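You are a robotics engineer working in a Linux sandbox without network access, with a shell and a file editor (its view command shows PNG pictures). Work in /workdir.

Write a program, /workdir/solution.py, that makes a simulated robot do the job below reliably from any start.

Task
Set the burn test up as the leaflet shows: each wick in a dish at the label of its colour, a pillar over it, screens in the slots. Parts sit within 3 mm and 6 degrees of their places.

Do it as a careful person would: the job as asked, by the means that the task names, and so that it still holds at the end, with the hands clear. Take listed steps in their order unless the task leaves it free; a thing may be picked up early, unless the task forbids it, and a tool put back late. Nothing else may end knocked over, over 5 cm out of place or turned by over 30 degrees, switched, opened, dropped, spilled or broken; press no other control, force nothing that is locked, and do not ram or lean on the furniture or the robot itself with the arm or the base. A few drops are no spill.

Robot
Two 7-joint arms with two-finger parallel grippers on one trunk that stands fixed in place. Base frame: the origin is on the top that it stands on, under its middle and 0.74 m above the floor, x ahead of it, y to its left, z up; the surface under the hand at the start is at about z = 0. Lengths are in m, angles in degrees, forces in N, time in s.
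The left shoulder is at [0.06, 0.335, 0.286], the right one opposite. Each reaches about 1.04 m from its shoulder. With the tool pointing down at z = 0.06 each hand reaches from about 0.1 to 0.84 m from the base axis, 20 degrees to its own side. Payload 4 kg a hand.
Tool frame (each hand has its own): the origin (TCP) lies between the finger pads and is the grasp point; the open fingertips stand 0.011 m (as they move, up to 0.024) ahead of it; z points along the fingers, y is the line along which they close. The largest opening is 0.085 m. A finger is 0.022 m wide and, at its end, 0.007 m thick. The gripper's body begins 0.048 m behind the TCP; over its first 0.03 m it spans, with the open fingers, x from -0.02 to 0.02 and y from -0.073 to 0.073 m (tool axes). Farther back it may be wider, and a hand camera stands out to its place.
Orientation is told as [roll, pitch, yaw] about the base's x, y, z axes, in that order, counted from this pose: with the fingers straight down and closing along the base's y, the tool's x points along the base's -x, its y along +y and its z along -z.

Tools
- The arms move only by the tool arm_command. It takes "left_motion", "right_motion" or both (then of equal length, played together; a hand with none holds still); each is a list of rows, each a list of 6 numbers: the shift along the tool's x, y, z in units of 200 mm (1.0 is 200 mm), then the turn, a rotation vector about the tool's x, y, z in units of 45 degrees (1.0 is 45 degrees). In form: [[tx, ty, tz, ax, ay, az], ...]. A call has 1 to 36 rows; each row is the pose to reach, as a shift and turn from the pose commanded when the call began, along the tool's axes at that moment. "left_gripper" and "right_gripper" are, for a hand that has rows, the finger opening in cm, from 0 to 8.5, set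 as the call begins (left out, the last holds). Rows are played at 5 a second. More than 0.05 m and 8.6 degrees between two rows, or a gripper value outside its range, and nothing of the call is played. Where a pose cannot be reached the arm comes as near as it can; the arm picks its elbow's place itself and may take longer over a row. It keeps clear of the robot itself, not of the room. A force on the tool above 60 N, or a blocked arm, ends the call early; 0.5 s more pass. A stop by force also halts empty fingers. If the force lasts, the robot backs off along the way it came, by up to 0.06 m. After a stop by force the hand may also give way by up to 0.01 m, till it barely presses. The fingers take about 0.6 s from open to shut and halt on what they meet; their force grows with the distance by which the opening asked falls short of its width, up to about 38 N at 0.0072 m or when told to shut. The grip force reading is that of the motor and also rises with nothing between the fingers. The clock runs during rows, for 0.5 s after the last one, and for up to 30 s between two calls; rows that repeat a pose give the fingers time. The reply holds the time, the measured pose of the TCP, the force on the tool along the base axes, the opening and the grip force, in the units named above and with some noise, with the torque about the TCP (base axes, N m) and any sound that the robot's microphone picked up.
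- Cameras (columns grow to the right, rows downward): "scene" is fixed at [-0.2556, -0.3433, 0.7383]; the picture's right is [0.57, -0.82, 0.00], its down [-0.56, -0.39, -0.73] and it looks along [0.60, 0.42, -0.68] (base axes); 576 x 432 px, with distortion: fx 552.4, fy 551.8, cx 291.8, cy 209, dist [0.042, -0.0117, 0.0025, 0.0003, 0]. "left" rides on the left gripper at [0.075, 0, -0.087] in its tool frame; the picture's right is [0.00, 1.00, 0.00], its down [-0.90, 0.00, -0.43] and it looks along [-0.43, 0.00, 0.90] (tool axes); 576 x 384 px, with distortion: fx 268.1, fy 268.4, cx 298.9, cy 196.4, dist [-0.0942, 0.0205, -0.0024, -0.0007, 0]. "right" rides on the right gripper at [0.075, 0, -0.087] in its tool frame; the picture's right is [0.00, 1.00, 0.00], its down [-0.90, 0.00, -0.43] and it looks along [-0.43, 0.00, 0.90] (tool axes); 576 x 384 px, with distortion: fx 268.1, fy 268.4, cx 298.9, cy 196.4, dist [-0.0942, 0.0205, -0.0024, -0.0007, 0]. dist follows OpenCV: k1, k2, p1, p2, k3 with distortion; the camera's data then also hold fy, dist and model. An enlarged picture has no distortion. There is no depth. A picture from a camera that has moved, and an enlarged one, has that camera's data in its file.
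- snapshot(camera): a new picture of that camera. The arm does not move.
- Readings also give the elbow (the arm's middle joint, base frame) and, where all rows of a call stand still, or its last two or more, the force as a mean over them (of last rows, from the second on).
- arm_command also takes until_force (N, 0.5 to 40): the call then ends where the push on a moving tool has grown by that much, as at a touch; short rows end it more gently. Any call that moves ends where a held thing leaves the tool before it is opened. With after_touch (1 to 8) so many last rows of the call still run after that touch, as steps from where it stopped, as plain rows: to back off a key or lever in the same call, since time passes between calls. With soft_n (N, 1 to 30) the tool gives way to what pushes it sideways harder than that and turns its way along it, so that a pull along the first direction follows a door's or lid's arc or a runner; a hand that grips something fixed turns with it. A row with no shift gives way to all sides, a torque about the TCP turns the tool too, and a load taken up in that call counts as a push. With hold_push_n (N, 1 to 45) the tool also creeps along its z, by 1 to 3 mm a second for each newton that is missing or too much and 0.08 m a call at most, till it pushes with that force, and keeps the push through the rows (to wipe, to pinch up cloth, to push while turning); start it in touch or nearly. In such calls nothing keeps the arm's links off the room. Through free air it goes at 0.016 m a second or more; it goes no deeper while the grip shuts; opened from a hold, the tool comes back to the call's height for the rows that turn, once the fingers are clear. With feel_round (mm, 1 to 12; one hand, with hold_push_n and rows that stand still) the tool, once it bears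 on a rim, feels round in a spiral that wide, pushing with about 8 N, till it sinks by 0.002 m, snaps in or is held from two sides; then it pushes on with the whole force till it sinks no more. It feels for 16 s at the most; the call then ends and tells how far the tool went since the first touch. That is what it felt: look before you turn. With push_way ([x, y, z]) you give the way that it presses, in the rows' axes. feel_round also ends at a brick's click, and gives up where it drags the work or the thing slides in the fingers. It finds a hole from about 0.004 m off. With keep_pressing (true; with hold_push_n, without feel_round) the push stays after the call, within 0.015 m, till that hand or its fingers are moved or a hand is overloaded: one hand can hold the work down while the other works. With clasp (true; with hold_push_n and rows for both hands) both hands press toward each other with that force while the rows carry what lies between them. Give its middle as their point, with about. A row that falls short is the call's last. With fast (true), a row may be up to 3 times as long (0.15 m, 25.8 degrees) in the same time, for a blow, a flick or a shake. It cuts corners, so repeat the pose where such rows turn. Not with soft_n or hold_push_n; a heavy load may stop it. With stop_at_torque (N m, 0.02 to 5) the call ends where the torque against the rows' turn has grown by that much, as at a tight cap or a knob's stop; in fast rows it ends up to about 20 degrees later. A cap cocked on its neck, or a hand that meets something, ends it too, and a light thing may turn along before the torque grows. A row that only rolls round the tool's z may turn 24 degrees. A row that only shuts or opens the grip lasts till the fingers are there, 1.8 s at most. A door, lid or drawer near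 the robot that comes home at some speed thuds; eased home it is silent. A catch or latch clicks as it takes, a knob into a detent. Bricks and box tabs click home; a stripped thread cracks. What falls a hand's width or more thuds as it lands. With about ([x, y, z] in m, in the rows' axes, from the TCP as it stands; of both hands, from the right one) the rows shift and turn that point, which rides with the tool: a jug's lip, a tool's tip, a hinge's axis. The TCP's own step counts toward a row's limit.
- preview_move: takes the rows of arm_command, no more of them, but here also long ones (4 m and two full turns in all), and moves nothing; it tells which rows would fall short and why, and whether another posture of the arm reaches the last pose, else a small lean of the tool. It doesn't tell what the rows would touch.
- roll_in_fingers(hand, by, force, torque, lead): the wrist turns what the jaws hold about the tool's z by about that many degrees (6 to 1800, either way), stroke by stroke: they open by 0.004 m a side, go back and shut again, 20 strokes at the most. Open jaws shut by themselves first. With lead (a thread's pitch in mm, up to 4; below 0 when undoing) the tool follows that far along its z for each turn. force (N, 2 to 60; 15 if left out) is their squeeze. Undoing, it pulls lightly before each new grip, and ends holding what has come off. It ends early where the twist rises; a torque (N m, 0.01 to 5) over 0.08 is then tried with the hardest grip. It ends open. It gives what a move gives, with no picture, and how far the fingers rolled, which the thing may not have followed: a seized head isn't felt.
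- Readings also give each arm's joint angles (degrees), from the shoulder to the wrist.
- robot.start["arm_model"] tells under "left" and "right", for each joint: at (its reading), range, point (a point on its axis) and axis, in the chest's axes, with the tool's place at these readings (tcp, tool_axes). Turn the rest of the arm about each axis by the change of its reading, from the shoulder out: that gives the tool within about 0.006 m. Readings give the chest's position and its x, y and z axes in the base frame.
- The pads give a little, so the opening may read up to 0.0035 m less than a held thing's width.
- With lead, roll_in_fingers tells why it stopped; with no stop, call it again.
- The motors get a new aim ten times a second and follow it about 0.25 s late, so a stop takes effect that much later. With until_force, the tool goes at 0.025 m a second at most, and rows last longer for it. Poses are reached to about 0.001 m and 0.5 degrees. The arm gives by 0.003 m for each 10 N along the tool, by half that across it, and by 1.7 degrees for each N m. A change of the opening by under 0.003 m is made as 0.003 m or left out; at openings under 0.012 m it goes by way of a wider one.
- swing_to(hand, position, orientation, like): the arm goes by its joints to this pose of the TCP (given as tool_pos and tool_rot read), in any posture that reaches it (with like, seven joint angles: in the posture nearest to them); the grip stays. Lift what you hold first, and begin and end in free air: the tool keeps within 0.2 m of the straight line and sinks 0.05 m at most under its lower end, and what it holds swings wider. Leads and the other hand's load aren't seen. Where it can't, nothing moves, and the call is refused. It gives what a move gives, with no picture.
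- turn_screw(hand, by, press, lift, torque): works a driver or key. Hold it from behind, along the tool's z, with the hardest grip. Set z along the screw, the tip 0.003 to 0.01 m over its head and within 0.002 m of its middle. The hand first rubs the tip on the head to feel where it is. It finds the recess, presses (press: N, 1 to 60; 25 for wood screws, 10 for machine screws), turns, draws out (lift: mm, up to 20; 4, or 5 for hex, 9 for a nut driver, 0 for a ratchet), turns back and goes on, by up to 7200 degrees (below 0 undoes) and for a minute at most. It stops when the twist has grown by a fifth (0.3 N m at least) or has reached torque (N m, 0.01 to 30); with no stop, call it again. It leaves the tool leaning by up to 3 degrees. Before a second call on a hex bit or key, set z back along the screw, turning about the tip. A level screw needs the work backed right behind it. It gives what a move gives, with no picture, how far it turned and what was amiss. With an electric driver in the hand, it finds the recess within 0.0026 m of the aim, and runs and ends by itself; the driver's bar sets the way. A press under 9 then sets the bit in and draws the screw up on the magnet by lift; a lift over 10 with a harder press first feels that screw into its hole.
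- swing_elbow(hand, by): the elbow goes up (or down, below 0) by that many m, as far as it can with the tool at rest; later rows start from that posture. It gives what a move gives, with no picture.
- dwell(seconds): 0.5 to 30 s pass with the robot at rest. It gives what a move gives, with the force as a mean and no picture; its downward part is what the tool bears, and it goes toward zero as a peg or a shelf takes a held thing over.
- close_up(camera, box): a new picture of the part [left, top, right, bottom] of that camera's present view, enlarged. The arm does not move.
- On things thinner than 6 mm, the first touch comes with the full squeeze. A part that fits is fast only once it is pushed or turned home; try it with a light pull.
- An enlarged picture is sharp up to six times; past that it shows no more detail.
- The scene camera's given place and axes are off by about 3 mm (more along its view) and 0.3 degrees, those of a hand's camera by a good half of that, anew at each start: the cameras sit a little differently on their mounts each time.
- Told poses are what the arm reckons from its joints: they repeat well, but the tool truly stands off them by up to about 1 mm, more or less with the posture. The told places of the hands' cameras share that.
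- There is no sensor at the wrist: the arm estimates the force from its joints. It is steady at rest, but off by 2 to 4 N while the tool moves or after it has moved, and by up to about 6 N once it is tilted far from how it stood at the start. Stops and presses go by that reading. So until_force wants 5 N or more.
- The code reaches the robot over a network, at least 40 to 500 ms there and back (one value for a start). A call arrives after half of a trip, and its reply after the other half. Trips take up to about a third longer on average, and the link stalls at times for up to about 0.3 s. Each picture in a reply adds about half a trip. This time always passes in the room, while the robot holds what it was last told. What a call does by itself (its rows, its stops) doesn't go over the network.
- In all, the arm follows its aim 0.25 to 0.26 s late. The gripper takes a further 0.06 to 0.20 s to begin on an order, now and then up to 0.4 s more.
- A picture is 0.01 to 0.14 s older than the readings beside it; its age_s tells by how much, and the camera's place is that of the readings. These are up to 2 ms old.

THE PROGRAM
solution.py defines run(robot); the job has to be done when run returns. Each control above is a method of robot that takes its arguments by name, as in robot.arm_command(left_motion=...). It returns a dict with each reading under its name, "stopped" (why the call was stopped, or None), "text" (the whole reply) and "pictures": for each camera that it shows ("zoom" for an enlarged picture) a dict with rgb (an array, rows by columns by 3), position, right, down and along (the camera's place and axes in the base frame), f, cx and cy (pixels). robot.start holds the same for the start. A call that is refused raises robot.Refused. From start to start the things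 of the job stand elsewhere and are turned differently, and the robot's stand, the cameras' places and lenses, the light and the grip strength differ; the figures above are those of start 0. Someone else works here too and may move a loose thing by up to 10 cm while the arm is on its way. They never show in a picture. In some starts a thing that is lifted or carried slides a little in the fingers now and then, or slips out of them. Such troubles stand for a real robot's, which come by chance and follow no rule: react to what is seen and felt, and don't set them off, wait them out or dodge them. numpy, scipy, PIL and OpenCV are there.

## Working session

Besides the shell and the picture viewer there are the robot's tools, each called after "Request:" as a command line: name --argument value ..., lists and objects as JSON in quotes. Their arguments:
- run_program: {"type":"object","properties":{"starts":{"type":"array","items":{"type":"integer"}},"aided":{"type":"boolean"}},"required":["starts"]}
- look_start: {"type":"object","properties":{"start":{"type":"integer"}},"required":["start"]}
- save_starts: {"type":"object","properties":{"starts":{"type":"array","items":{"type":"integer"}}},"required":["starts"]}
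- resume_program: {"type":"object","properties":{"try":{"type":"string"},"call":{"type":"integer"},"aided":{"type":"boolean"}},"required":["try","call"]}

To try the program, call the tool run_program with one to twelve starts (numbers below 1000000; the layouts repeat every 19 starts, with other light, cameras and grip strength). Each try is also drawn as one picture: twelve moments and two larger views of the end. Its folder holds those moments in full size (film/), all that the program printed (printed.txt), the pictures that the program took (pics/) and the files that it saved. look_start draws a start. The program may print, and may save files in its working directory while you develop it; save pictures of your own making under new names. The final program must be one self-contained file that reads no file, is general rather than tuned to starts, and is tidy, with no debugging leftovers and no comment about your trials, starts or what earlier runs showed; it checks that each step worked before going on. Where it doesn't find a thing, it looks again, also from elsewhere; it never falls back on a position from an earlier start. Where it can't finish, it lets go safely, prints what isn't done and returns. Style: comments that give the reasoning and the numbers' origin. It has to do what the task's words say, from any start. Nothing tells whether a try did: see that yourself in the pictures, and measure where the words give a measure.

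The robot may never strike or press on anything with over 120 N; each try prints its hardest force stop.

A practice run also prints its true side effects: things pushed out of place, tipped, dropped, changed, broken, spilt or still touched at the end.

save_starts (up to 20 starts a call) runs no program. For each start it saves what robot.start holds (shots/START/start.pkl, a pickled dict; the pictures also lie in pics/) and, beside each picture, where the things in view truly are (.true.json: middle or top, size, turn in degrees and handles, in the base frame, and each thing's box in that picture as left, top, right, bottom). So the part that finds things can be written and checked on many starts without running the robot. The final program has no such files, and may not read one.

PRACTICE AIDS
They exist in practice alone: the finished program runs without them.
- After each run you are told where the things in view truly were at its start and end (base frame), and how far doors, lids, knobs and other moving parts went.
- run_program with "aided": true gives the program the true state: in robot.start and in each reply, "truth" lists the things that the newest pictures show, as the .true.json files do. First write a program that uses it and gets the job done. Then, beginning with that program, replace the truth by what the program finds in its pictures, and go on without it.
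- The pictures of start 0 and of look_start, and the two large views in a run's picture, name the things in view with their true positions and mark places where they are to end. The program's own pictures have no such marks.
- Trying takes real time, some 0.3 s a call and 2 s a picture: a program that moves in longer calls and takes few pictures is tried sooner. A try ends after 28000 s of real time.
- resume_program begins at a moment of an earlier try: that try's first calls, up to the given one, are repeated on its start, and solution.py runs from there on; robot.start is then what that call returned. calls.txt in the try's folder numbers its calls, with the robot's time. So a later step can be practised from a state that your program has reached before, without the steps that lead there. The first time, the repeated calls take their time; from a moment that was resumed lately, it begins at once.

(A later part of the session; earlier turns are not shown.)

```bash
cd /workdir; cat src/a_head.py src/b_fit.py
```

```text
"""Sets up the wick burn test: dishes, wicks, pillars and screens go onto the slab in that order.

The hand cameras survey the table, and every part is located by fitting its outline to the
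pictures. For each part a grasp is chosen that the arm can reach, clear of everything else, both
where the part lies and at its place; so lying and leaning parts are stood up on the way. The held
part and the slab are measured in one picture just before the part is set down by touch.

Lengths are in m and angles in degrees. A pose is a 4 x 4 matrix in the base frame. The frame of
a part has its origin in the middle of its foot and its z up its axis.
"""
import itertools
from dataclasses import dataclass

import cv2
import numpy as np
from scipy import ndimage
from scipy.spatial.distance import cdist
from scipy.spatial.transform import Rotation

MM = 1e-3
UP = np.array([0.0, 0.0, 1.0])
HANDS = ("left", "right")

# ---------------------------------------------------------------------------------------------
# The things of the job. Sizes were measured in enlarged pictures, depths by touch.
# ---------------------------------------------------------------------------------------------
# The slab's frame lies on the table under its middle: x along the row of recesses, labels at -y.
SLAB_HALF = np.array([140, 55]) * MM
SLAB_TOP = 24 * MM
RECESS_X, RECESS_Y, RECESS_R = np.array([-100, 0, 100]) * MM, 8 * MM, 27.6 * MM
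LABEL_Y, LABEL_HALF = -39 * MM, np.array([30, 11]) * MM
SLOT_X, SLOT_Y, SLOT_HALF = np.array([-50, 50]) * MM, 4 * MM, np.array([2.1, 40.6]) * MM
BOARD_TOP = 9 * MM

# Half the width (the radius of the round ones) and the height of each kind of part.
HALF = {"dish": 27 * MM, "wick": 10 * MM, "pillar": 19 * MM, "screen": 40 * MM}
HEIGHT = {"dish": 20 * MM, "wick": 68 * MM, "pillar": 52 * MM, "screen": 95 * MM}
# How high its foot stands when it is in its place: the recess is 9 mm deep, the seat for the
# wick's tab lies 4 mm and the dish's floor 7 mm over the dish's foot, and the slot is 15 mm deep.
SEATED = {"dish": 15 * MM, "wick": 19 * MM, "pillar": 22 * MM, "screen": 9 * MM}
DISH_BORE, STEM_R, SCREEN_HALF_THICK = 24 * MM, 1.35 * MM, 1.5 * MM
LYING_WICK_SLOPE = (HALF["wick"] - STEM_R) / HEIGHT["wick"]

# Colours as weights on the logarithms of R, G and B. They sum to zero, so exposure and shade cancel.
HUES = {"red": np.array([1.0, -1.0, 0.0]), "green": np.array([-0.7, 1.0, -0.3]),
        "blue": np.array([-0.8, -0.2, 1.0])}
YELLOW = np.array([-0.5, 1.5, -1.0])
WHITE = np.full(3, 1 / 3)
# A soft lens washes the colour out of a thin stem sooner than its darkness, so both count.
STEM_HUES = {colour: hue - 0.35 * WHITE for colour, hue in HUES.items()}


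@dataclass(eq=False)
class Part:
    kind: str
    pose: np.ndarray
    colour: str = ""

    @property
    def name(self):
        return f"{self.colour} {self.kind}".strip()

    @property
    def middle(self):
        return place(self.pose, UP * HEIGHT[self.kind] / 2)


# ---------------------------------------------------------------------------------------------
# Geometry
# ---------------------------------------------------------------------------------------------
def unit(v):
    return v / np.maximum(np.linalg.norm(v, axis=-1, keepdims=True), 1e-12)


def pose_of(position=(0, 0, 0), turn=np.eye(3)):
    pose = np.eye(4)
    pose[:3, :3], pose[:3, 3] = turn, position
    return pose


def about(axis, degrees):
    """The rotation matrix for a turn about the x, y or z axis."""
    return Rotation.from_euler(axis, degrees, degrees=True).as_matrix()


def place(pose, points):
    return points @ pose[:3, :3].T + pose[:3, 3]


def inverse(pose):
    return pose_of(-pose[:3, :3].T @ pose[:3, 3], pose[:3, :3].T)


def shifted(pose, shift):
    return pose_of(pose[:3, 3] + shift, pose[:3, :3])


def twisted(pose, twist, pivot):
    """The pose turned by the rotation vector twist[3:] about pivot, then shifted by twist[:3]."""
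    turn = Rotation.from_rotvec(twist[3:]).as_matrix()
    return pose_of(pivot + twist[:3] - turn @ pivot, turn) @ pose


def least_turn(a, b):
    """The smallest rotation that takes direction a to direction b."""
    return Rotation.align_vectors([b], [a])[0].as_matrix()


def angle_between(a, b):
    return np.degrees(np.arccos(np.clip(np.sum(unit(a) * unit(b), axis=-1), -1, 1)))


def tilt_of(pose):
    return angle_between(pose[:3, 2], UP)


def turn_between(a, b):
    """The angle between the orientations of two poses."""
    return np.degrees(Rotation.from_matrix(a[:3, :3].T @ b[:3, :3]).magnitude())


def gap_between(a, b):
    return np.linalg.norm(a - b, axis=-1)


def corners_2d(half):
    return np.array([(-1, -1), (1, -1), (1, 1), (-1, 1)]) * half


def corners(low, high):
    return np.stack(np.meshgrid(*zip(low, high), indexing="ij"), -1).reshape(-1, 3)


# ---------------------------------------------------------------------------------------------
# The hand, as boxes in the tool frame (measured in pictures of the other hand)
# ---------------------------------------------------------------------------------------------
PAD_HALF = 11 * MM
TOOL_DOWN = np.diag([-1.0, 1.0, -1.0])  # the tool's axes at roll, pitch and yaw 0


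def tip_of(gap):
    """How far the fingertips stand ahead of the TCP: they swing on a 57 mm link, which gives the
    stated 11 mm when open and 24 mm when shut."""
    return 24.2 * MM - 57 * MM * (1 - np.sqrt(1 - ((gap / 2 - 6 * MM) / (57 * MM)) ** 2))


def finger_boxes(shut, wide):
    """The room that pads, finger backs, knuckles and links take between two openings."""
    inner, outer, tip, back = shut / 2 / MM, wide / 2 / MM, tip_of(shut) / MM, tip_of(wide) / MM
    boxes = np.array([[[-11, inner, back - 38], [11, outer + 7, tip]],
                      [[-8, inner + 7, back - 44], [8, outer + 13, tip - 6]],
                      [[-14, inner, back - 58], [14, outer + 32, tip - 42]],
                      [[-20, 0, -85], [20, 67, tip - 58]]]) * MM
    mirrored = boxes.copy()
    mirrored[:, :, 1] = -boxes[:, ::-1, 1]
    return np.concatenate([boxes, mirrored])


# Palm, body, cable box, camera and the vision module behind it.
BODY_BOXES = np.array([[[-20, -42, -100], [20, 42, -48]], [[-38, -38, -150], [38, 38, -95]],
                       [[-56, -14, -125], [-29, 14, -82]], [[30, -15, -135], [100, 15, -82]],
                       [[35, -47, -175], [82, 47, -135]]]) * MM


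# ---------------------------------------------------------------------------------------------
# Pictures, and outlines fitted to them
# ---------------------------------------------------------------------------------------------
def camera_of(picture):
    axes = np.column_stack([picture[key] for key in ("right", "down", "along")])
    return pose_of(picture["position"], Rotation.from_matrix(axes).as_matrix())


class View:
    """An enlarged (so undistorted) picture of a hand camera."""

    def __init__(self, picture, hand, tool, gap, mount):
        self.hand, self.tool, self.mount = hand, tool, mount
        self.f, self.centre = picture["f"], np.array([picture["cx"], picture["cy"]])
        self.told = camera_of(picture)
        # The offset of 15 grey levels keeps the grain of dark areas from growing in the logarithm.
        self.log = cv2.GaussianBlur(np.log(picture["rgb"].astype(np.float32) + 15), (0, 0), 0.8)
        self.size = np.array(self.log.shape[1::-1])
        self.clear = np.ones(self.log.shape[:2], np.uint8)
        for low, high in finger_boxes(gap, gap)[[0, 1, 2, 4, 5, 6]]:
            self.cover(self.clear, place(tool, corners(low - 0.5 * MM, high + 0.5 * MM)))

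    @property
    def camera(self):
        """The told pose, corrected by the hand's mount error (shared by all views of that hand)."""
        return self.told @ self.mount

    def project(self, points):
        local = place(inverse(self.camera), points)
        depth = np.maximum(local[..., 2:], 0.01)
        return self.f * local[..., :2] / depth + self.centre, depth[..., 0]

    def ray(self, pixel):
        return unit(self.camera[:3, :3] @ np.append((pixel - self.centre) / self.f, 1))

    def cover(self, mask, points):
        """Blanks the convex hull of these points in a mask."""
        cv2.fillConvexPoly(mask, cv2.convexHull(np.rint(self.project(points)[0]).astype(np.int32)), 0)

    def read(self, image, pixels):
        """Bilinear samples of an image at a 2-D array of pixels; zero outside of it."""
        return cv2.remap(image, pixels.astype(np.float32), None, cv2.INTER_LINEAR)

    def shows(self, pixels, mask=None):
        inside = np.all((pixels > 3) & (pixels < self.size - 4), axis=-1)
        u, v = np.moveaxis(np.clip(np.rint(pixels), 0, self.size - 1).astype(int), -1, 0)
        return inside & ((self.clear if mask is None else mask)[v, u] > 0)


# An outline is an array of samples [point, direction of the edge, hue], made for an eye in the
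# thing's frame. With a hue, only a fall of that hue toward the edge's right counts as an edge.
def line(a, b, count, hue=(0, 0, 0)):
    a, b = np.asarray(a, float), np.asarray(b, float)
    points = a + (np.arange(count)[:, None] + 0.5) / count * (b - a)
    return np.hstack([points, np.tile(np.append(unit(b - a), hue), (count, 1))])


def ring(radius, z, count):
    angle = (np.arange(count) + 0.5) * 2 * np.pi / count
    cos, sin, zero = np.cos(angle), np.sin(angle), np.zeros(count)
    return np.column_stack([radius * cos, radius * sin, zero + z, -sin, cos] + [zero] * 4)


def rectangle(x, y, half, z, pitch, hue=(0, 0, 0)):
    ends = [np.array([x + dx, y + dy, z]) for dx, dy in corners_2d(half)]
    return np.vstack([line(a, b, max(4, int(gap_between(a, b) / pitch)), hue)
                      for a, b in zip(ends, ends[1:] + ends[:1])])


def flanks(radius, low, high, eye, count, hue=(0, 0, 0)):
    """The two straight edges of a cylinder's silhouette."""
    toward = unit(eye * [1, 1, 0])
    cos = min(radius / max(np.hypot(*eye[:2]), 1e-6), 1)
    ahead, side = radius * cos * toward, radius * np.sqrt(1 - cos ** 2) * np.cross(UP, toward)
    return np.vstack([line(ahead + side + low * UP, ahead + side + high * UP, count, hue),
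                      line(ahead - side + high * UP, ahead - side + low * UP, count, hue)])


def facing(samples, eye):
    """Those samples of a ring at which the cylinder's wall faces the eye."""
    return samples[np.sum((eye - samples[:, :3])[:, :2] * samples[:, :2], axis=1) > 0]


def dish_outline(eye):
    """The wall begins over a chamfer of 1.5 mm."""
    radius, top = HALF["dish"], HEIGHT["dish"]
    foot = ring(radius, 1.5 * MM, 40)
    if eye[2] < top:
        return np.vstack([foot if eye[2] < 0 else facing(foot, eye), facing(ring(radius, top, 48), eye)])
    # The conical seat in the floor shows where the line of sight clears the wall.
    seat = ring(12.5 * MM, 7 * MM, 24)
    sight = eye - seat[:, :3]
    at_rim = seat[:, :2] + sight[:, :2] * (top - seat[:, 2:3]) / sight[:, 2:]
    return np.vstack([ring(radius, top, 48), ring(DISH_BORE, top, 48), facing(foot, eye),
                      seat[np.linalg.norm(at_rim, axis=1) < DISH_BORE - MM]])


def pillar_outline(eye):
    """The foot has a funnel 16 mm wide, the top a chamfer of 1 mm and the 3.8 mm bore."""
    radius, top = HALF["pillar"], HEIGHT["pillar"]
    foot, shoulder = ring(radius, 0, 40), ring(radius, top - MM, 40)
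    samples = [flanks(radius, 3 * MM, top - 3 * MM, eye, 16)] if np.hypot(*eye[:2]) > 2 * radius else []
    samples += [foot, ring(8 * MM, 0, 16)] if eye[2] < 0 else [facing(foot, eye)]
    if eye[2] > top:
        samples += [facing(shoulder, -eye), facing(ring(radius - MM, top, 40), eye), ring(1.9 * MM, top, 12)]
    else:
        samples += [facing(shoulder, eye)]
    return np.vstack(samples)


def wick_outline(eye, colour):
    """The tab, the coloured stem above its 6.5 mm collar, and the stem's two ends."""
    hue, top, collar = STEM_HUES[colour], HEIGHT["wick"], 6.5 * MM
    toward = unit(eye * [1, 1, 0])
    side = 0.5 * STEM_R * np.cross(UP, toward)
    # Of each round end the picture shows the half that sticks out farthest.
    tip = top * UP - STEM_R * toward * (1 if eye[2] > top else -1)
    root = collar * UP + STEM_R * toward
    # Seen edge-on, the tab is just a stroke that any straight edge could stand in for.
    tab = ring(HALF["wick"], 0.8 * MM, 10 + int(26 * abs(unit(eye)[2])))
    return np.vstack([tab, flanks(STEM_R, 9 * MM, top - MM, eye, 24, hue),
                      line(tip + side, tip - side, 5, hue), line(root - side, root + side, 3, hue)])


def screen_outline(eye):
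    """The faces mirror their surroundings, but the top edge shines. Of the upright edges those
    count that belong to a face which is turned to the eye. Seen edge-on, as in the fingers, only
    the three corners in sight tell where it is in its plane, so they get many samples."""
    half, top = np.array([HALF["screen"], SCREEN_HALF_THICK]), HEIGHT["screen"]
    if abs(eye[1]) < 10 * MM < abs(eye[0]) - half[0]:
        x, y = np.sign(eye[0]) * half
        samples = [line((x, -0.6 * y, 0), (x, 0.6 * y, 0), 10, WHITE)]
        samples += [line((end, -0.6 * y, top), (end, 0.6 * y, top), 10) for end in (x, -x)]
        for side in (y, -y):
            samples += [line((x, side, 0), (x, side, top), 16), line((x, side, top), (-x, side, top), 16)]
        return np.vstack(samples)
    samples = [rectangle(0, 0, half, top, 3 * MM, WHITE)]
    for corner in corners_2d(half):
        if np.any(np.sign(corner) * eye[:2] > half):
            samples.append(line([*corner, 20 * MM], [*corner, top - 3 * MM], 10))
    return np.vstack(samples)


def slab_outline(labels):
    samples = [rectangle(0, 0, SLAB_HALF, SLAB_TOP, 10 * MM)]
    samples += [rectangle(x, SLOT_Y, SLOT_HALF, SLAB_TOP, 5 * MM) for x in SLOT_X]
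    samples += [rectangle(x, LABEL_Y, LABEL_HALF, SLAB_TOP, 3 * MM, HUES[colour])
                for x, colour in zip(RECESS_X, labels)]
    samples = np.vstack(samples)
    return lambda eye: samples


def outline_of(part):
    if part.kind == "wick":
        return lambda eye: wick_outline(eye, part.colour)
    return {"dish": dish_outline, "pillar": pillar_outline, "screen": screen_outline}[part.kind]


BLOOM = 1.1  # leaves the labels and slots their true size in the pictures
RANDOM = np.random.default_rng(0)
PEAKS = 5  # edges kept for each sample
FAINT_EDGE = 0.03  # change of log colour per pixel that counts half; the grain gives about 0.01


@dataclass
class Edges:
    """What the pictures show across each visible sample of an outline. Offsets are in m at the
    sample's depth; a small motion of the sample changes them by its part along the normal."""
    points: np.ndarray
    normals: np.ndarray
    offsets: np.ndarray
    weights: np.ndarray
    blur: np.ndarray
    tinted: np.ndarray

    @staticmethod
    def join(many):
        return Edges(*(np.concatenate(field_) for field_ in zip(*(vars(e).values() for e in many))))

    def slopes(self, pivot):
        """How the offsets depend on a twist about the pivot."""
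        return np.hstack([self.normals, np.cross(self.points - pivot, self.normals)])

    def support(self):
        """For each sample, how well an edge backs it where it now lies (0 to 1)."""
        return np.max(self.weights * np.exp(-0.5 * (self.offsets / self.blur[:, None]) ** 2), axis=1)


def find_edges(outline, pose, view, span, hidden_by=()):
    """Searches a view for edges up to span to both sides of the outline."""
    camera, mask = view.camera, view.clear.copy()
    for points in hidden_by:
        view.cover(mask, points)
    samples = outline(place(inverse(pose), camera[:3, 3]))
    samples = samples[view.shows(view.project(place(pose, samples[:, :3]))[0], mask)]
    points, hues = place(pose, samples[:, :3]), samples[:, 6:]
    if not len(points):
        return Edges(points, points, np.zeros((0, PEAKS)), np.zeros((0, PEAKS)), np.zeros(0), np.zeros(0, bool))
    pixels, depth = view.project(points)
    normals = unit(np.cross(points - camera[:3, 3], samples[:, 3:6] @ pose[:3, :3].T))
    across = normals @ camera[:3, :2]
    pixel = depth / view.f * np.linalg.norm(across, axis=1)
    reach = int(np.clip(span / np.median(pixel), 5, 80)) + 2
    steps = np.arange(-reach, reach + 1)
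    profile = pixels[:, None] + steps[:, None] * unit(across)[:, None]
    colours = view.read(view.log, profile)
    fall = (colours[:, :-2] - colours[:, 2:]) / 2
    grey = fall.mean(axis=2)
    # Without a hue any change counts; one of colour counts more than one of shade.
    plain = np.sqrt(grey ** 2 + 2 * np.sum((fall - grey[..., None]) ** 2, axis=2))
    tinted = hues.any(axis=1)
    strength = np.where(tinted[:, None], np.einsum("msc,mc->ms", fall, hues), plain)
    before, here, after = strength[:, :-2], strength[:, 1:-1], strength[:, 2:]
    peaks = np.where((here > before) & (here >= after) & view.shows(profile[:, 2:-2], mask), np.maximum(here, 0), 0)
    # A parabola places the peak between pixels. The lens blurs light, not its logarithm, which
    # pushes the peak to the dark side by about its slope times its width squared: take that back.
    bend = np.maximum(2 * here - before - after, 1e-6)
    exact = steps[2:-2] + np.clip((0.5 * (after - before) - BLOOM * grey[:, 1:-1] * here) / bend, -1.5, 1.5)
    best = np.argsort(-peaks, axis=1)[:, :PEAKS]
    peaks, exact = np.take_along_axis(peaks, best, 1), np.take_along_axis(exact, best, 1)
    # The told poses of the camera are good to about 0.3 mm from one view to the next.
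    return Edges(points, normals, exact * pixel[:, None], peaks ** 2 / (peaks ** 2 + FAINT_EDGE ** 2),
                 np.hypot(0.8 * pixel, 0.3 * MM), tinted)


def settle(edges, slopes, prior, starts, span):
    """The step that lays the samples on their edges, in units of the expected spread.

    Each start is drawn to the nearest strong edges within a window that narrows from span down to
    the blur (so outliers drop out); the start that ends with most support wins. prior is the way
    that has been gone already, which costs its square."""
    # Neighbouring samples share their errors, so each one counts as a quarter of a measurement.
    scaled = slopes / (2 * edges.blur[:, None])
    products = (scaled[:, :, None] * scaled[:, None, :]).reshape(len(scaled), -1)
    steps, size = starts, len(prior)
    for share in (0.3, 0.2, 0.12, 0.06, 0, 0):
        misses = edges.offsets - (steps @ slopes.T)[..., None]
        pulls = edges.weights * np.exp(-0.5 * (misses / np.maximum(share * span, edges.blur)[:, None]) ** 2)
        best = pulls.argmax(axis=2)[..., None]
        miss, pull = np.take_along_axis(misses, best, 2)[..., 0], np.take_along_axis(pulls, best, 2)[..., 0]
        normal = (pull @ products).reshape(-1, size, size) + np.eye(size)
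        slope = (pull * miss / (2 * edges.blur)) @ scaled - (prior + steps)
        steps = steps + np.linalg.solve(normal, slope[..., None])[..., 0]
    return steps[np.argmax(pull.sum(axis=1) - np.sum((prior + steps) ** 2, axis=1))]


def fit(outline, pose, views, spread, pivot, axes=np.eye(3), hidden_by=()):
    """Fits an outline to the views. spread gives the expected error along (mm) and about (degrees)
    the axes through the pivot. Returns the pose and the edges that are found there."""
    spread = np.append(np.multiply(spread[:3], MM), np.radians(spread[3:]))
    basis = np.kron(np.eye(2), axes) * spread
    size = np.max(gap_between(place(pose, outline(UP)[:, :3]), pivot))
    span = 2.5 * np.hypot(spread[:3].max(), 0.7 * size * spread[3:].max())
    way = np.zeros(6)
    for share, count in ((1, 48), (0.4, 12), (0.1, 1)):
        edges = Edges.join([find_edges(outline, pose, view, share * span, hidden_by) for view in views])
        if len(edges.points) < 12:
            return pose, edges
        starts = share * RANDOM.standard_normal((count, 6)) * (np.arange(count) > 0)[:, None]
        step = settle(edges, edges.slopes(pivot) @ basis, way, starts, share * span / 2)
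        twist = basis @ step
        pose, pivot, way = twisted(pose, twist, pivot), pivot + twist[:3], way + step
    return pose, Edges.join([find_edges(outline, pose, view, 0, hidden_by) for view in views])


def score_of(edges):
    """The share of an outline that the pictures back."""
    return edges.support().mean() if len(edges.points) >= 12 else 0.0


def calibrate(views, outline, slab):
    """Corrects the mount of one hand's camera (told to about 2 mm and 0.2 degrees) from views of
    the slab at several turns of the wrist, and returns the slab's pose as that hand sees it."""
    mount, way = views[0].mount, np.zeros(9)
    spread = np.append(np.array([2, 2, 3, 5, 5]) * MM, np.radians([0.2, 0.2, 0.2, 2]))
    for span in np.array([10, 6, 3, 1, 0]) * MM:
        found, slopes = [], []
        for view in views:
            edges, camera = find_edges(outline, slab, view, span), view.camera
            by_camera = -edges.slopes(camera[:3, 3]) @ np.kron(np.eye(2), camera[:3, :3])
            by_slab = edges.slopes(slab[:3, 3])
            found.append(edges)
            slopes.append(np.hstack([by_camera[:, :3], by_slab[:, :2], by_camera[:, 3:], by_slab[:, 5:]]))
        step = settle(Edges.join(found), np.vstack(slopes) * spread, way, np.zeros((1, 9)), span)
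        way, change = way + step, step * spread
        mount[:] = mount @ pose_of(change[:3], Rotation.from_rotvec(change[5:8]).as_matrix())
        slab = twisted(slab, np.array([*change[3:5], 0, 0, 0, change[8]]), slab[:3, 3])
    return slab
```

```bash
cd /workdir; cat src/g_job.py
```

```text
# ---------------------------------------------------------------------------------------------
# The job
# ---------------------------------------------------------------------------------------------
# Where the hands take their survey pictures, above all things.
SURVEY_HEIGHT = 0.32
SWEEPS = {"left": [(0.44, 0.48), (0.44, 0.30), (0.33, 0.26), (0.22, 0.30), (0.22, 0.48), (0.33, 0.52)],
          "right": [(0.44, -0.16), (0.44, 0.02), (0.33, 0.08), (0.22, 0.04), (0.22, -0.14), (0.33, -0.18)]}
TOUCH = 7  # N; the force reading is off by up to 4 N while the arm moves
# How far short of its seat a part may be let go. A dish has only 0.6 mm of play, but one that rests
# on the recess's rim, 9 mm up, tips in when it is free. A wick that misses its seat stays 3 mm up,
# a screen that misses its slot 15 mm.
SHORT = {"dish": 10 * MM, "wick": 1.3 * MM, "pillar": 3.5 * MM, "screen": 10 * MM}
# Where the tries to seat a part aim: picture and arm together are off by up to about 1.5 mm.
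AIMS = np.array([(0, 0, 0), (0.5, 0.6, 0), (-0.5, -0.6, 0), (-1, 0.6, 0), (1, -0.6, 0), (0, 1.3, 0), (0, -1.3, 0)]) * MM
# The task allows 3 mm and 6 degrees. A part that has missed its seat leans by 6 degrees or more.
MOST_OFF, MOST_TILT = 3 * MM, 5
MOST_TROUBLES, MOST_MOVES = 8, 24


def box_round(part, margin):
    half = HALF[part.kind] + margin
    return place(part.pose, corners((-half, -half, -margin), (half, half, HEIGHT[part.kind] + margin)))


def sits(part, goal):
    """Whether a part is at its place; a screen may face either way."""
    off = part.middle - goal.middle
    turned = angle_between(part.pose[:3, 0], goal.pose[:3, 0]) if part.kind == "screen" else 0
    return (part.name == goal.name and max(np.hypot(*off[:2]), abs(off[2])) < MOST_OFF
            and max(tilt_of(part.pose), min(turned, 180 - turned)) < MOST_TILT)


class Job:
    def __init__(self, robot):
        self.robot, self.arms = robot, [Arm(robot, hand) for hand in HANDS]
        self.room, self.slabs, self.outline = None, {}, None
        # Seats are parts in the slab's frame, in the order of the leaflet.
        self.seats, self.filled, self.loose = [], set(), []
        self.misses = []  # where a part was looked or reached for in vain
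        self.surveys = self.moves = 0

    # What is known
    def on_slab(self, seat, slab=None):
        return Part(seat.kind, (self.slabs["left"] if slab is None else slab) @ seat.pose, seat.colour)

    def open_seats(self, kind=None):
        return [seat for seat in self.seats if seat not in self.filled and kind in (None, seat.kind)]

    def space(self, arm, without=None):
        parts = [part for part in self.loose if part is not without] + [self.on_slab(seat) for seat in self.filled]
        return Space(self.room, arm, self.other(arm), parts)

    def other(self, arm):
        return self.arms[arm is self.arms[0]]

    def travel(self, arm, goal):
        """Takes an open hand to a pose, once the other one is out of the way."""
        other = self.other(arm)
        for mover, pose in [(other, other.park)] * (not other.parked) + [(arm, goal)]:
            route = self.space(mover).route(pose)
            if not route:
                raise Trouble(f"the {mover.hand} arm finds no free way")
            start, end, like = route
            if start[2, 3] > mover.aim[2, 3]:
                mover.move([start])
            mover.swing(end, like)
            if end[2, 3] > pose[2, 3]:
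                mover.move([pose])

    # Looking
    def sweep(self, arm):
        """Wide pictures of the arm's half of the table; each new survey looks from other sides."""
        heading, views = (0, 40, -40)[self.surveys % 3], []
        poses = [upright_tool((x, y, SURVEY_HEIGHT), heading) for x, y in SWEEPS[arm.hand]]
        arm.follow([raised(arm.aim, SURVEY_HEIGHT)], **{f"{arm.hand}_gripper": 100 * OPEN})
        arm.swing(poses[0], arm.posture(poses[0]))
        for pose in poses:
            arm.follow([pose])
            views.append(arm.look())
        arm.follow([arm.park])
        return views

    def circle(self, arm, point):
        """Takes the hand to three sides of a point, above all parts. Yields a wide picture from each."""
        for heading in (80, 0, -80):
            pose = upright_tool((*point[:2], SWING_HEIGHTS[0]), heading)
            if self.space(arm).route(pose):
                self.travel(arm, pose)
                yield arm.look()

    def survey(self):
        """Finds the slab and the loose parts, and looks whether the others are still in their places."""
        views = [view for arm in sorted(self.arms, key=lambda arm: arm.parked) for view in self.sweep(arm)]
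        self.surveys += 1
        self.locate_slab(views)
        self.gather(views)
        for seat in self.open_seats():
            for part in [part for part in self.loose if sits(part, self.on_slab(seat))]:
                self.loose.remove(part)
                self.filled.add(seat)
        if self.filled and not self.inspect(self.exposed()):
            self.gather(views)
        for part in list(self.loose):
            if part.kind == "pillar" and lies(part.pose):
                self.tell_ends(part)

    def locate_slab(self, views):
        """Finds the slab, reads its labels, and calibrates each hand's camera on it."""
        found = find_slab(views)
        if not found:
            raise Trouble("the slab is not in sight")
        slab, labels = found
        if not self.seats:
            self.room, self.outline = Room(views, slab), slab_outline(labels)
            self.seats = [Part(kind, pose_of((x, RECESS_Y, SEATED[kind])), colour if kind == "wick" else "")
                          for kind in ("dish", "wick", "pillar") for x, colour in zip(RECESS_X, labels)]
            self.seats += [Part("screen", pose_of((x, SLOT_Y, SEATED["screen"]), about("z", 90))) for x in SLOT_X]
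        ends = np.outer([-1, 1], [SLAB_HALF[0], 0, 0])
        if not self.slabs or gap_between(place(slab, ends), place(self.slabs["left"], ends)).max() > 4 * MM:
            self.slabs = dict.fromkeys(HANDS, slab)
            for arm in self.arms:
                own = [view for view in views if view.hand == arm.hand] + list(self.circle(arm, slab[:3, 3]))
                self.slabs[arm.hand] = calibrate(own, self.outline, slab)

    def gather(self, views):
        """Finds a loose part for each open seat. What was once sought in vain at its spot comes last."""
        self.loose, placed = [], [self.on_slab(seat) for seat in self.filled]
        for kind in HALF:
            wanted = [seat.colour for seat in self.open_seats(kind)]
            found = find_parts(kind, views, self.room) if wanted else []
            for part in sorted(found, key=lambda part: sum(gap_between(miss, part.middle) < 20 * MM for miss in self.misses) // 2):
                known = any(other.kind == kind and gap_between(other.middle, part.middle) < 15 * MM for other in placed)
                if part.colour in wanted and not known:
                    wanted.remove(part.colour)
                    self.loose.append(part)
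        self.room.furnish(self.slabs["left"], self.loose)
        self.loose = [self.room.rested(part) for part in self.loose]

    def tell_ends(self, pillar):
        """Looks at one end of a lying pillar from about 45 degrees, to see whether the funnel is there."""
        heading = np.degrees(np.arctan2(pillar.pose[1, 2], pillar.pose[0, 2]))
        poses = [upright_tool(pillar.middle + about("z", way) @ [0.14, 0, 0.12], way)
                 for way in heading + np.array([0, 30, -30, 180, 150, 210])]
        for space, pose in sorted(itertools.product(map(self.space, self.arms), poses),
                                  key=lambda option: option[0].cost(option[1], hand_boxes(OPEN, OPEN))):
            if space.route(pose):
                self.travel(space.arm, pose)
                pillar.pose = self.sighted(pillar, space.arm.look(box_round(pillar, 8 * MM))).pose
                return

    def slab_in(self, views, hidden_by=()):
        """The slab as one hand sees it just now. Only its part in the pictures is exact."""
        known = self.slabs[views[0].hand]
        slab, edges = fit(self.outline, known, views, (1.5, 1.5, 0.3, 0, 0, 0.3), known[:3, 3], hidden_by=hidden_by)
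        if score_of(edges) < 0.3:
            raise Trouble("the slab is not where it was")
        return slab

    def sighted(self, part, view):
        """The part as a close picture shows it. What rests flat has a known height and tilt."""
        flat = tilt_of(part.pose) < 1 or lies(part.pose)
        seen, score = refit(part, [view], (3, 3, 0.7, 0.7, 0.7, 2) if flat else (3, 3, 2, 2, 2, 2))
        if score < SEEN_FREE:
            seen, score = refit(seen, [view], (6, 6, 3, 3, 3, 5))
        if score < SEEN_FREE:
            self.misses.append(part.middle)
            raise Trouble(f"the {part.name} is not where it was")
        return right_way_round(seen, view) if part.kind == "pillar" else seen

    def exposed(self):
        """The filled seats but for those whose dish or wick a pillar hides, and holds."""
        pillars = [part for part in self.loose + [self.on_slab(seat) for seat in self.filled] if part.kind == "pillar"]
        return [seat for seat in self.seats if seat in self.filled and not (seat.kind in ("dish", "wick") and any(
            gap_between(self.on_slab(seat).middle[:2], pillar.middle[:2]) < 10 * MM for pillar in pillars))]

    def close_look(self, arm, seat):
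        """A picture of a seat's part, without what the parts on the camera's side of it hide."""
        view = arm.look(box_round(self.on_slab(seat), 8 * MM))
        eye = place(inverse(self.slabs["left"]), view.camera[:3, 3])
        for other in self.filled:
            if (other.pose[0, 3] - seat.pose[0, 3]) * (eye[0] - other.pose[0, 3]) > 0:
                view.cover(view.clear, box_round(self.on_slab(other), 2 * MM))
        return view

    def inspect(self, seats, first=None):
        """Looks at filled seats from several sides, as one picture hardly shows a lean toward the
        camera. A part that is askew becomes loose again. Returns whether none is missing."""
        middle = np.mean([self.on_slab(seat).middle for seat in seats], axis=0)
        # An arm reaches best at about 0.4 m from its shoulder.
        for arm in sorted(self.arms, key=lambda arm: (arm is not first, abs(gap_between(arm.model_points[0], middle) - 0.4))):
            shots = [[wide] + [self.close_look(arm, seat) for seat in seats] for wide in self.circle(arm, middle)]
            if len(shots) >= 2:
                break
        else:
            raise Trouble("there is no free way to look at the slab")
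        wides, *closes = zip(*shots)
        slab, all_there = self.slab_in(wides), True
        for seat, views in zip(seats, closes):
            goal = self.on_slab(seat, slab)
            pose, edges = fit(outline_of(goal), goal.pose, views, (2, 2, 2, 5, 5, 1), goal.pose[:3, 3])
            seen, there = Part(goal.kind, pose, goal.colour), score_of(edges) > SEEN_PARTLY
            if there and seat.kind == "pillar":
                seen = right_way_round(seen, views[0])
            if not (there and sits(seen, goal)):
                print(f"A {seat.name} is {'askew' if there else 'not at its place'}.")
                self.filled.remove(seat)
                self.loose += [seen] * there
                all_there &= there
        return all_there

    # Handling
    def take(self, plan, seen):
        """Grips the part where it has just been seen."""
        arm, grip = plan.arm, GRIPS[seen.kind]
        plan.source = seen.pose @ inverse(plan.part.pose) @ plan.source
        grasp = grasp_of(self.room, seen.kind, plan.source, plan.lean)
        plan.grasp = plan.grasp if grasp is None else grasp
        pick = plan.source @ plan.grasp
        arm.move([backed(pick)], **{f"{arm.hand}_gripper": 100 * grip.wide})
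        if lies(seen.pose) and seen.kind == "wick":
            # The stem lies under 6 mm high, and the arm's height is only good to 1 mm: feel the ground.
            arm.move([shifted(pick, 2 * MM * UP)], step=0.005, until_force=TOUCH + 3)
            arm.follow([shifted(pick, -4 * MM * UP)], step=0.6 * MM, until_force=TOUCH)
            arm.move([shifted(arm.aim, FLOOR * UP)])
        else:
            arm.move([pick], step=0.005, until_force=TOUCH + 3)
        plan.grasp = inverse(plan.source) @ arm.tool
        arm.grip(grip.shut)
        if not self.holds(plan):
            self.misses.append(seen.middle)
            raise Trouble(f"the fingers missed the {seen.name}")

    @staticmethod
    def holds(plan):
        """Empty fingers reach the opening asked; the pads give by up to 3.5 mm."""
        grip = GRIPS[plan.part.kind]
        return grip.shut + 1.2 * MM < plan.arm.gap < grip.width + 2.5 * MM

    def measure(self, plan, target):
        """Updates the grasp from a picture of the held part over its seat, and returns the target
        as that picture shows it."""
        arm = plan.arm
        held = Part(plan.part.kind, arm.tool @ inverse(plan.grasp), plan.part.colour)
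        view = arm.look(np.vstack([box_round(held, 5 * MM), target[:3, 3] + corners((-0.05, -0.05, 0.01), (0.05, 0.05, 0.01))]))
        held.pose = view.tool @ inverse(plan.grasp)
        held, score = in_fingers(held, view)
        if not self.holds(plan) or score < SEEN_PARTLY:
            raise Trouble(f"the {held.name} is not in the fingers as it was")
        plan.grasp = inverse(held.pose) @ view.tool
        slab = self.slab_in([view], [place(held.pose, HULLS[held.kind])])
        return slab @ inverse(self.slabs["left"]) @ plan.target

    def lower(self, plan, target):
        """Lets the part down by touch, to 2 mm past the target. Returns how high it stays over that."""
        arm = plan.arm
        way = (arm.tool @ inverse(plan.grasp))[2, 3] - target[2, 3] + 2 * MM
        arm.follow([shifted(arm.aim, -way * UP)], step=max(way / 35, 1.5 * MM), until_force=TOUCH)
        return (arm.tool @ inverse(plan.grasp))[2, 3] - target[2, 3]

    def hook_in(self, plan, target):
        """The slot has no chamfer and less play than the arm strays by. So one corner goes in first,
        6 mm deep. It is slid 1.5 mm further than the slot's end lets it (about 4 N), and the screen is
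        stood up about it, guided by the walls. Returns whether all that went freely."""
        if self.lower(plan, corner_first(target, 4 * MM)) > 0.5 * MM:
            return False
        way = [corner_first(target, 6 * MM, -2 * MM, lean) for lean in (12, 9, 6, 3, 0)]
        # Let go in the middle of the slot, a screen tips across it by 3.6 degrees. Set against
        # one wall and leaning that way by one degree, it stays nearly upright.
        way.append(corner_first(target, 8 * MM, 0, 0) @ pose_of((0, 0.6 * MM, 0), about("x", -1)))
        return not plan.arm.follow(way @ plan.grasp, step=2 * MM, until_force=2 * TOUCH)

    def seat(self, plan):
        """Brings the held part from over its seat into it. Each new try aims a little to one side."""
        arm, kind, target = plan.arm, plan.part.kind, plan.target
        for aim in AIMS:
            for _ in range(2):
                target = self.measure(plan, target) @ pose_of(aim)
                arm.move([poised(kind, target) @ plan.grasp], until_force=2 * TOUCH)
            if (kind != "screen" or self.hook_in(plan, target)) and self.lower(plan, target) < SHORT[kind]:
                return
            arm.move([raised(arm.aim, (poised(kind, target) @ plan.grasp)[2, 3] + 5 * MM)])
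        raise Trouble(f"the {plan.part.name} does not go in")

    def put_back(self, plan):
        """Takes a held part back along its way and sets it down where it came from."""
        arm = plan.arm
        nearest = np.argmin([gap_between(pose[:2, 3], arm.tool[:2, 3]) for pose in plan.carry])
        arm.follow([*plan.carry[nearest::-1], shifted(plan.source, 20 * MM * UP) @ plan.grasp], until_force=TOUCH + 8)
        self.lower(plan, plan.source)

    def release(self, plan):
        """Opens at rest, draws back along the fingers, and opens wide to clear the camera's view."""
        arm, grip = plan.arm, GRIPS[plan.part.kind]
        arm.grip(grip.wide)
        arm.follow([backed(arm.aim)], step=0.015)
        arm.grip(OPEN)

    def transfer(self, plan, seat):
        """Takes a part to its seat or, without one, to a station, and looks how it ended up."""
        arm = plan.arm
        self.travel(arm, backed(plan.source @ plan.grasp))
        seen = self.sighted(plan.part, arm.look(box_round(plan.part, 8 * MM)))
        if angle_between(seen.pose[:3, 2], plan.part.pose[:3, 2]) > 15:
            plan.part.pose = seen.pose  # the next step plans anew
            return
        try:
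            self.take(plan, seen)
            arm.move(plan.carry, step=0.025, turn=6)
            if seat:
                self.seat(plan)
            else:
                arm.move([shifted(plan.target, 12 * MM * UP) @ plan.grasp])
                self.lower(plan, plan.target)
        except (Trouble, self.robot.Refused):
            if self.holds(plan):
                self.put_back(plan)
            if arm.gap < OPEN - 5 * MM:
                self.release(plan)
            raise
        self.release(plan)
        self.loose.remove(plan.part)
        if seat:
            self.filled.add(seat)
            if not self.inspect([seat], arm):
                raise Trouble(f"the {seat.name} is lost")
        else:
            put = Part(plan.goal.kind, plan.target, plan.goal.colour)
            self.loose.append(self.room.rested(self.sighted(put, arm.look(box_round(put, 15 * MM)))))

    def step(self):
        """Moves one part of the kind that is due."""
        kind = self.open_seats()[0].kind
        seats = {self.on_slab(seat): seat for seat in self.open_seats(kind)}
        parts = [part for part in self.loose if part.kind == kind]
        if not parts:
            raise Trouble(f"a {self.open_seats()[0].name} is not in sight")
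        plan = next_plan(lambda part: [self.space(arm, part) for arm in self.arms], parts, list(seats))
        if not plan:
            raise Trouble(f"there is no free way to move a {kind}")
        self.transfer(plan, seats.get(plan.goal))

    def work(self):
        self.survey()
        while self.open_seats() and self.moves < MOST_MOVES:
            self.moves += 1
            self.step()
            if not self.open_seats():
                self.inspect(self.exposed())


def run(robot):
    job = Job(robot)
    for _ in range(MOST_TROUBLES):
        try:
            job.work()
            break
        except (Trouble, robot.Refused) as trouble:
            print(f"Trouble: {trouble}")
    for arm in job.arms:
        arm.follow([raised(arm.aim, SURVEY_HEIGHT)])
    if job.seats and not job.open_seats():
        print("The burn test is set up.")
    else:
        print("Not done:", ", ".join(seat.name for seat in job.open_seats()) or "all of it")
```

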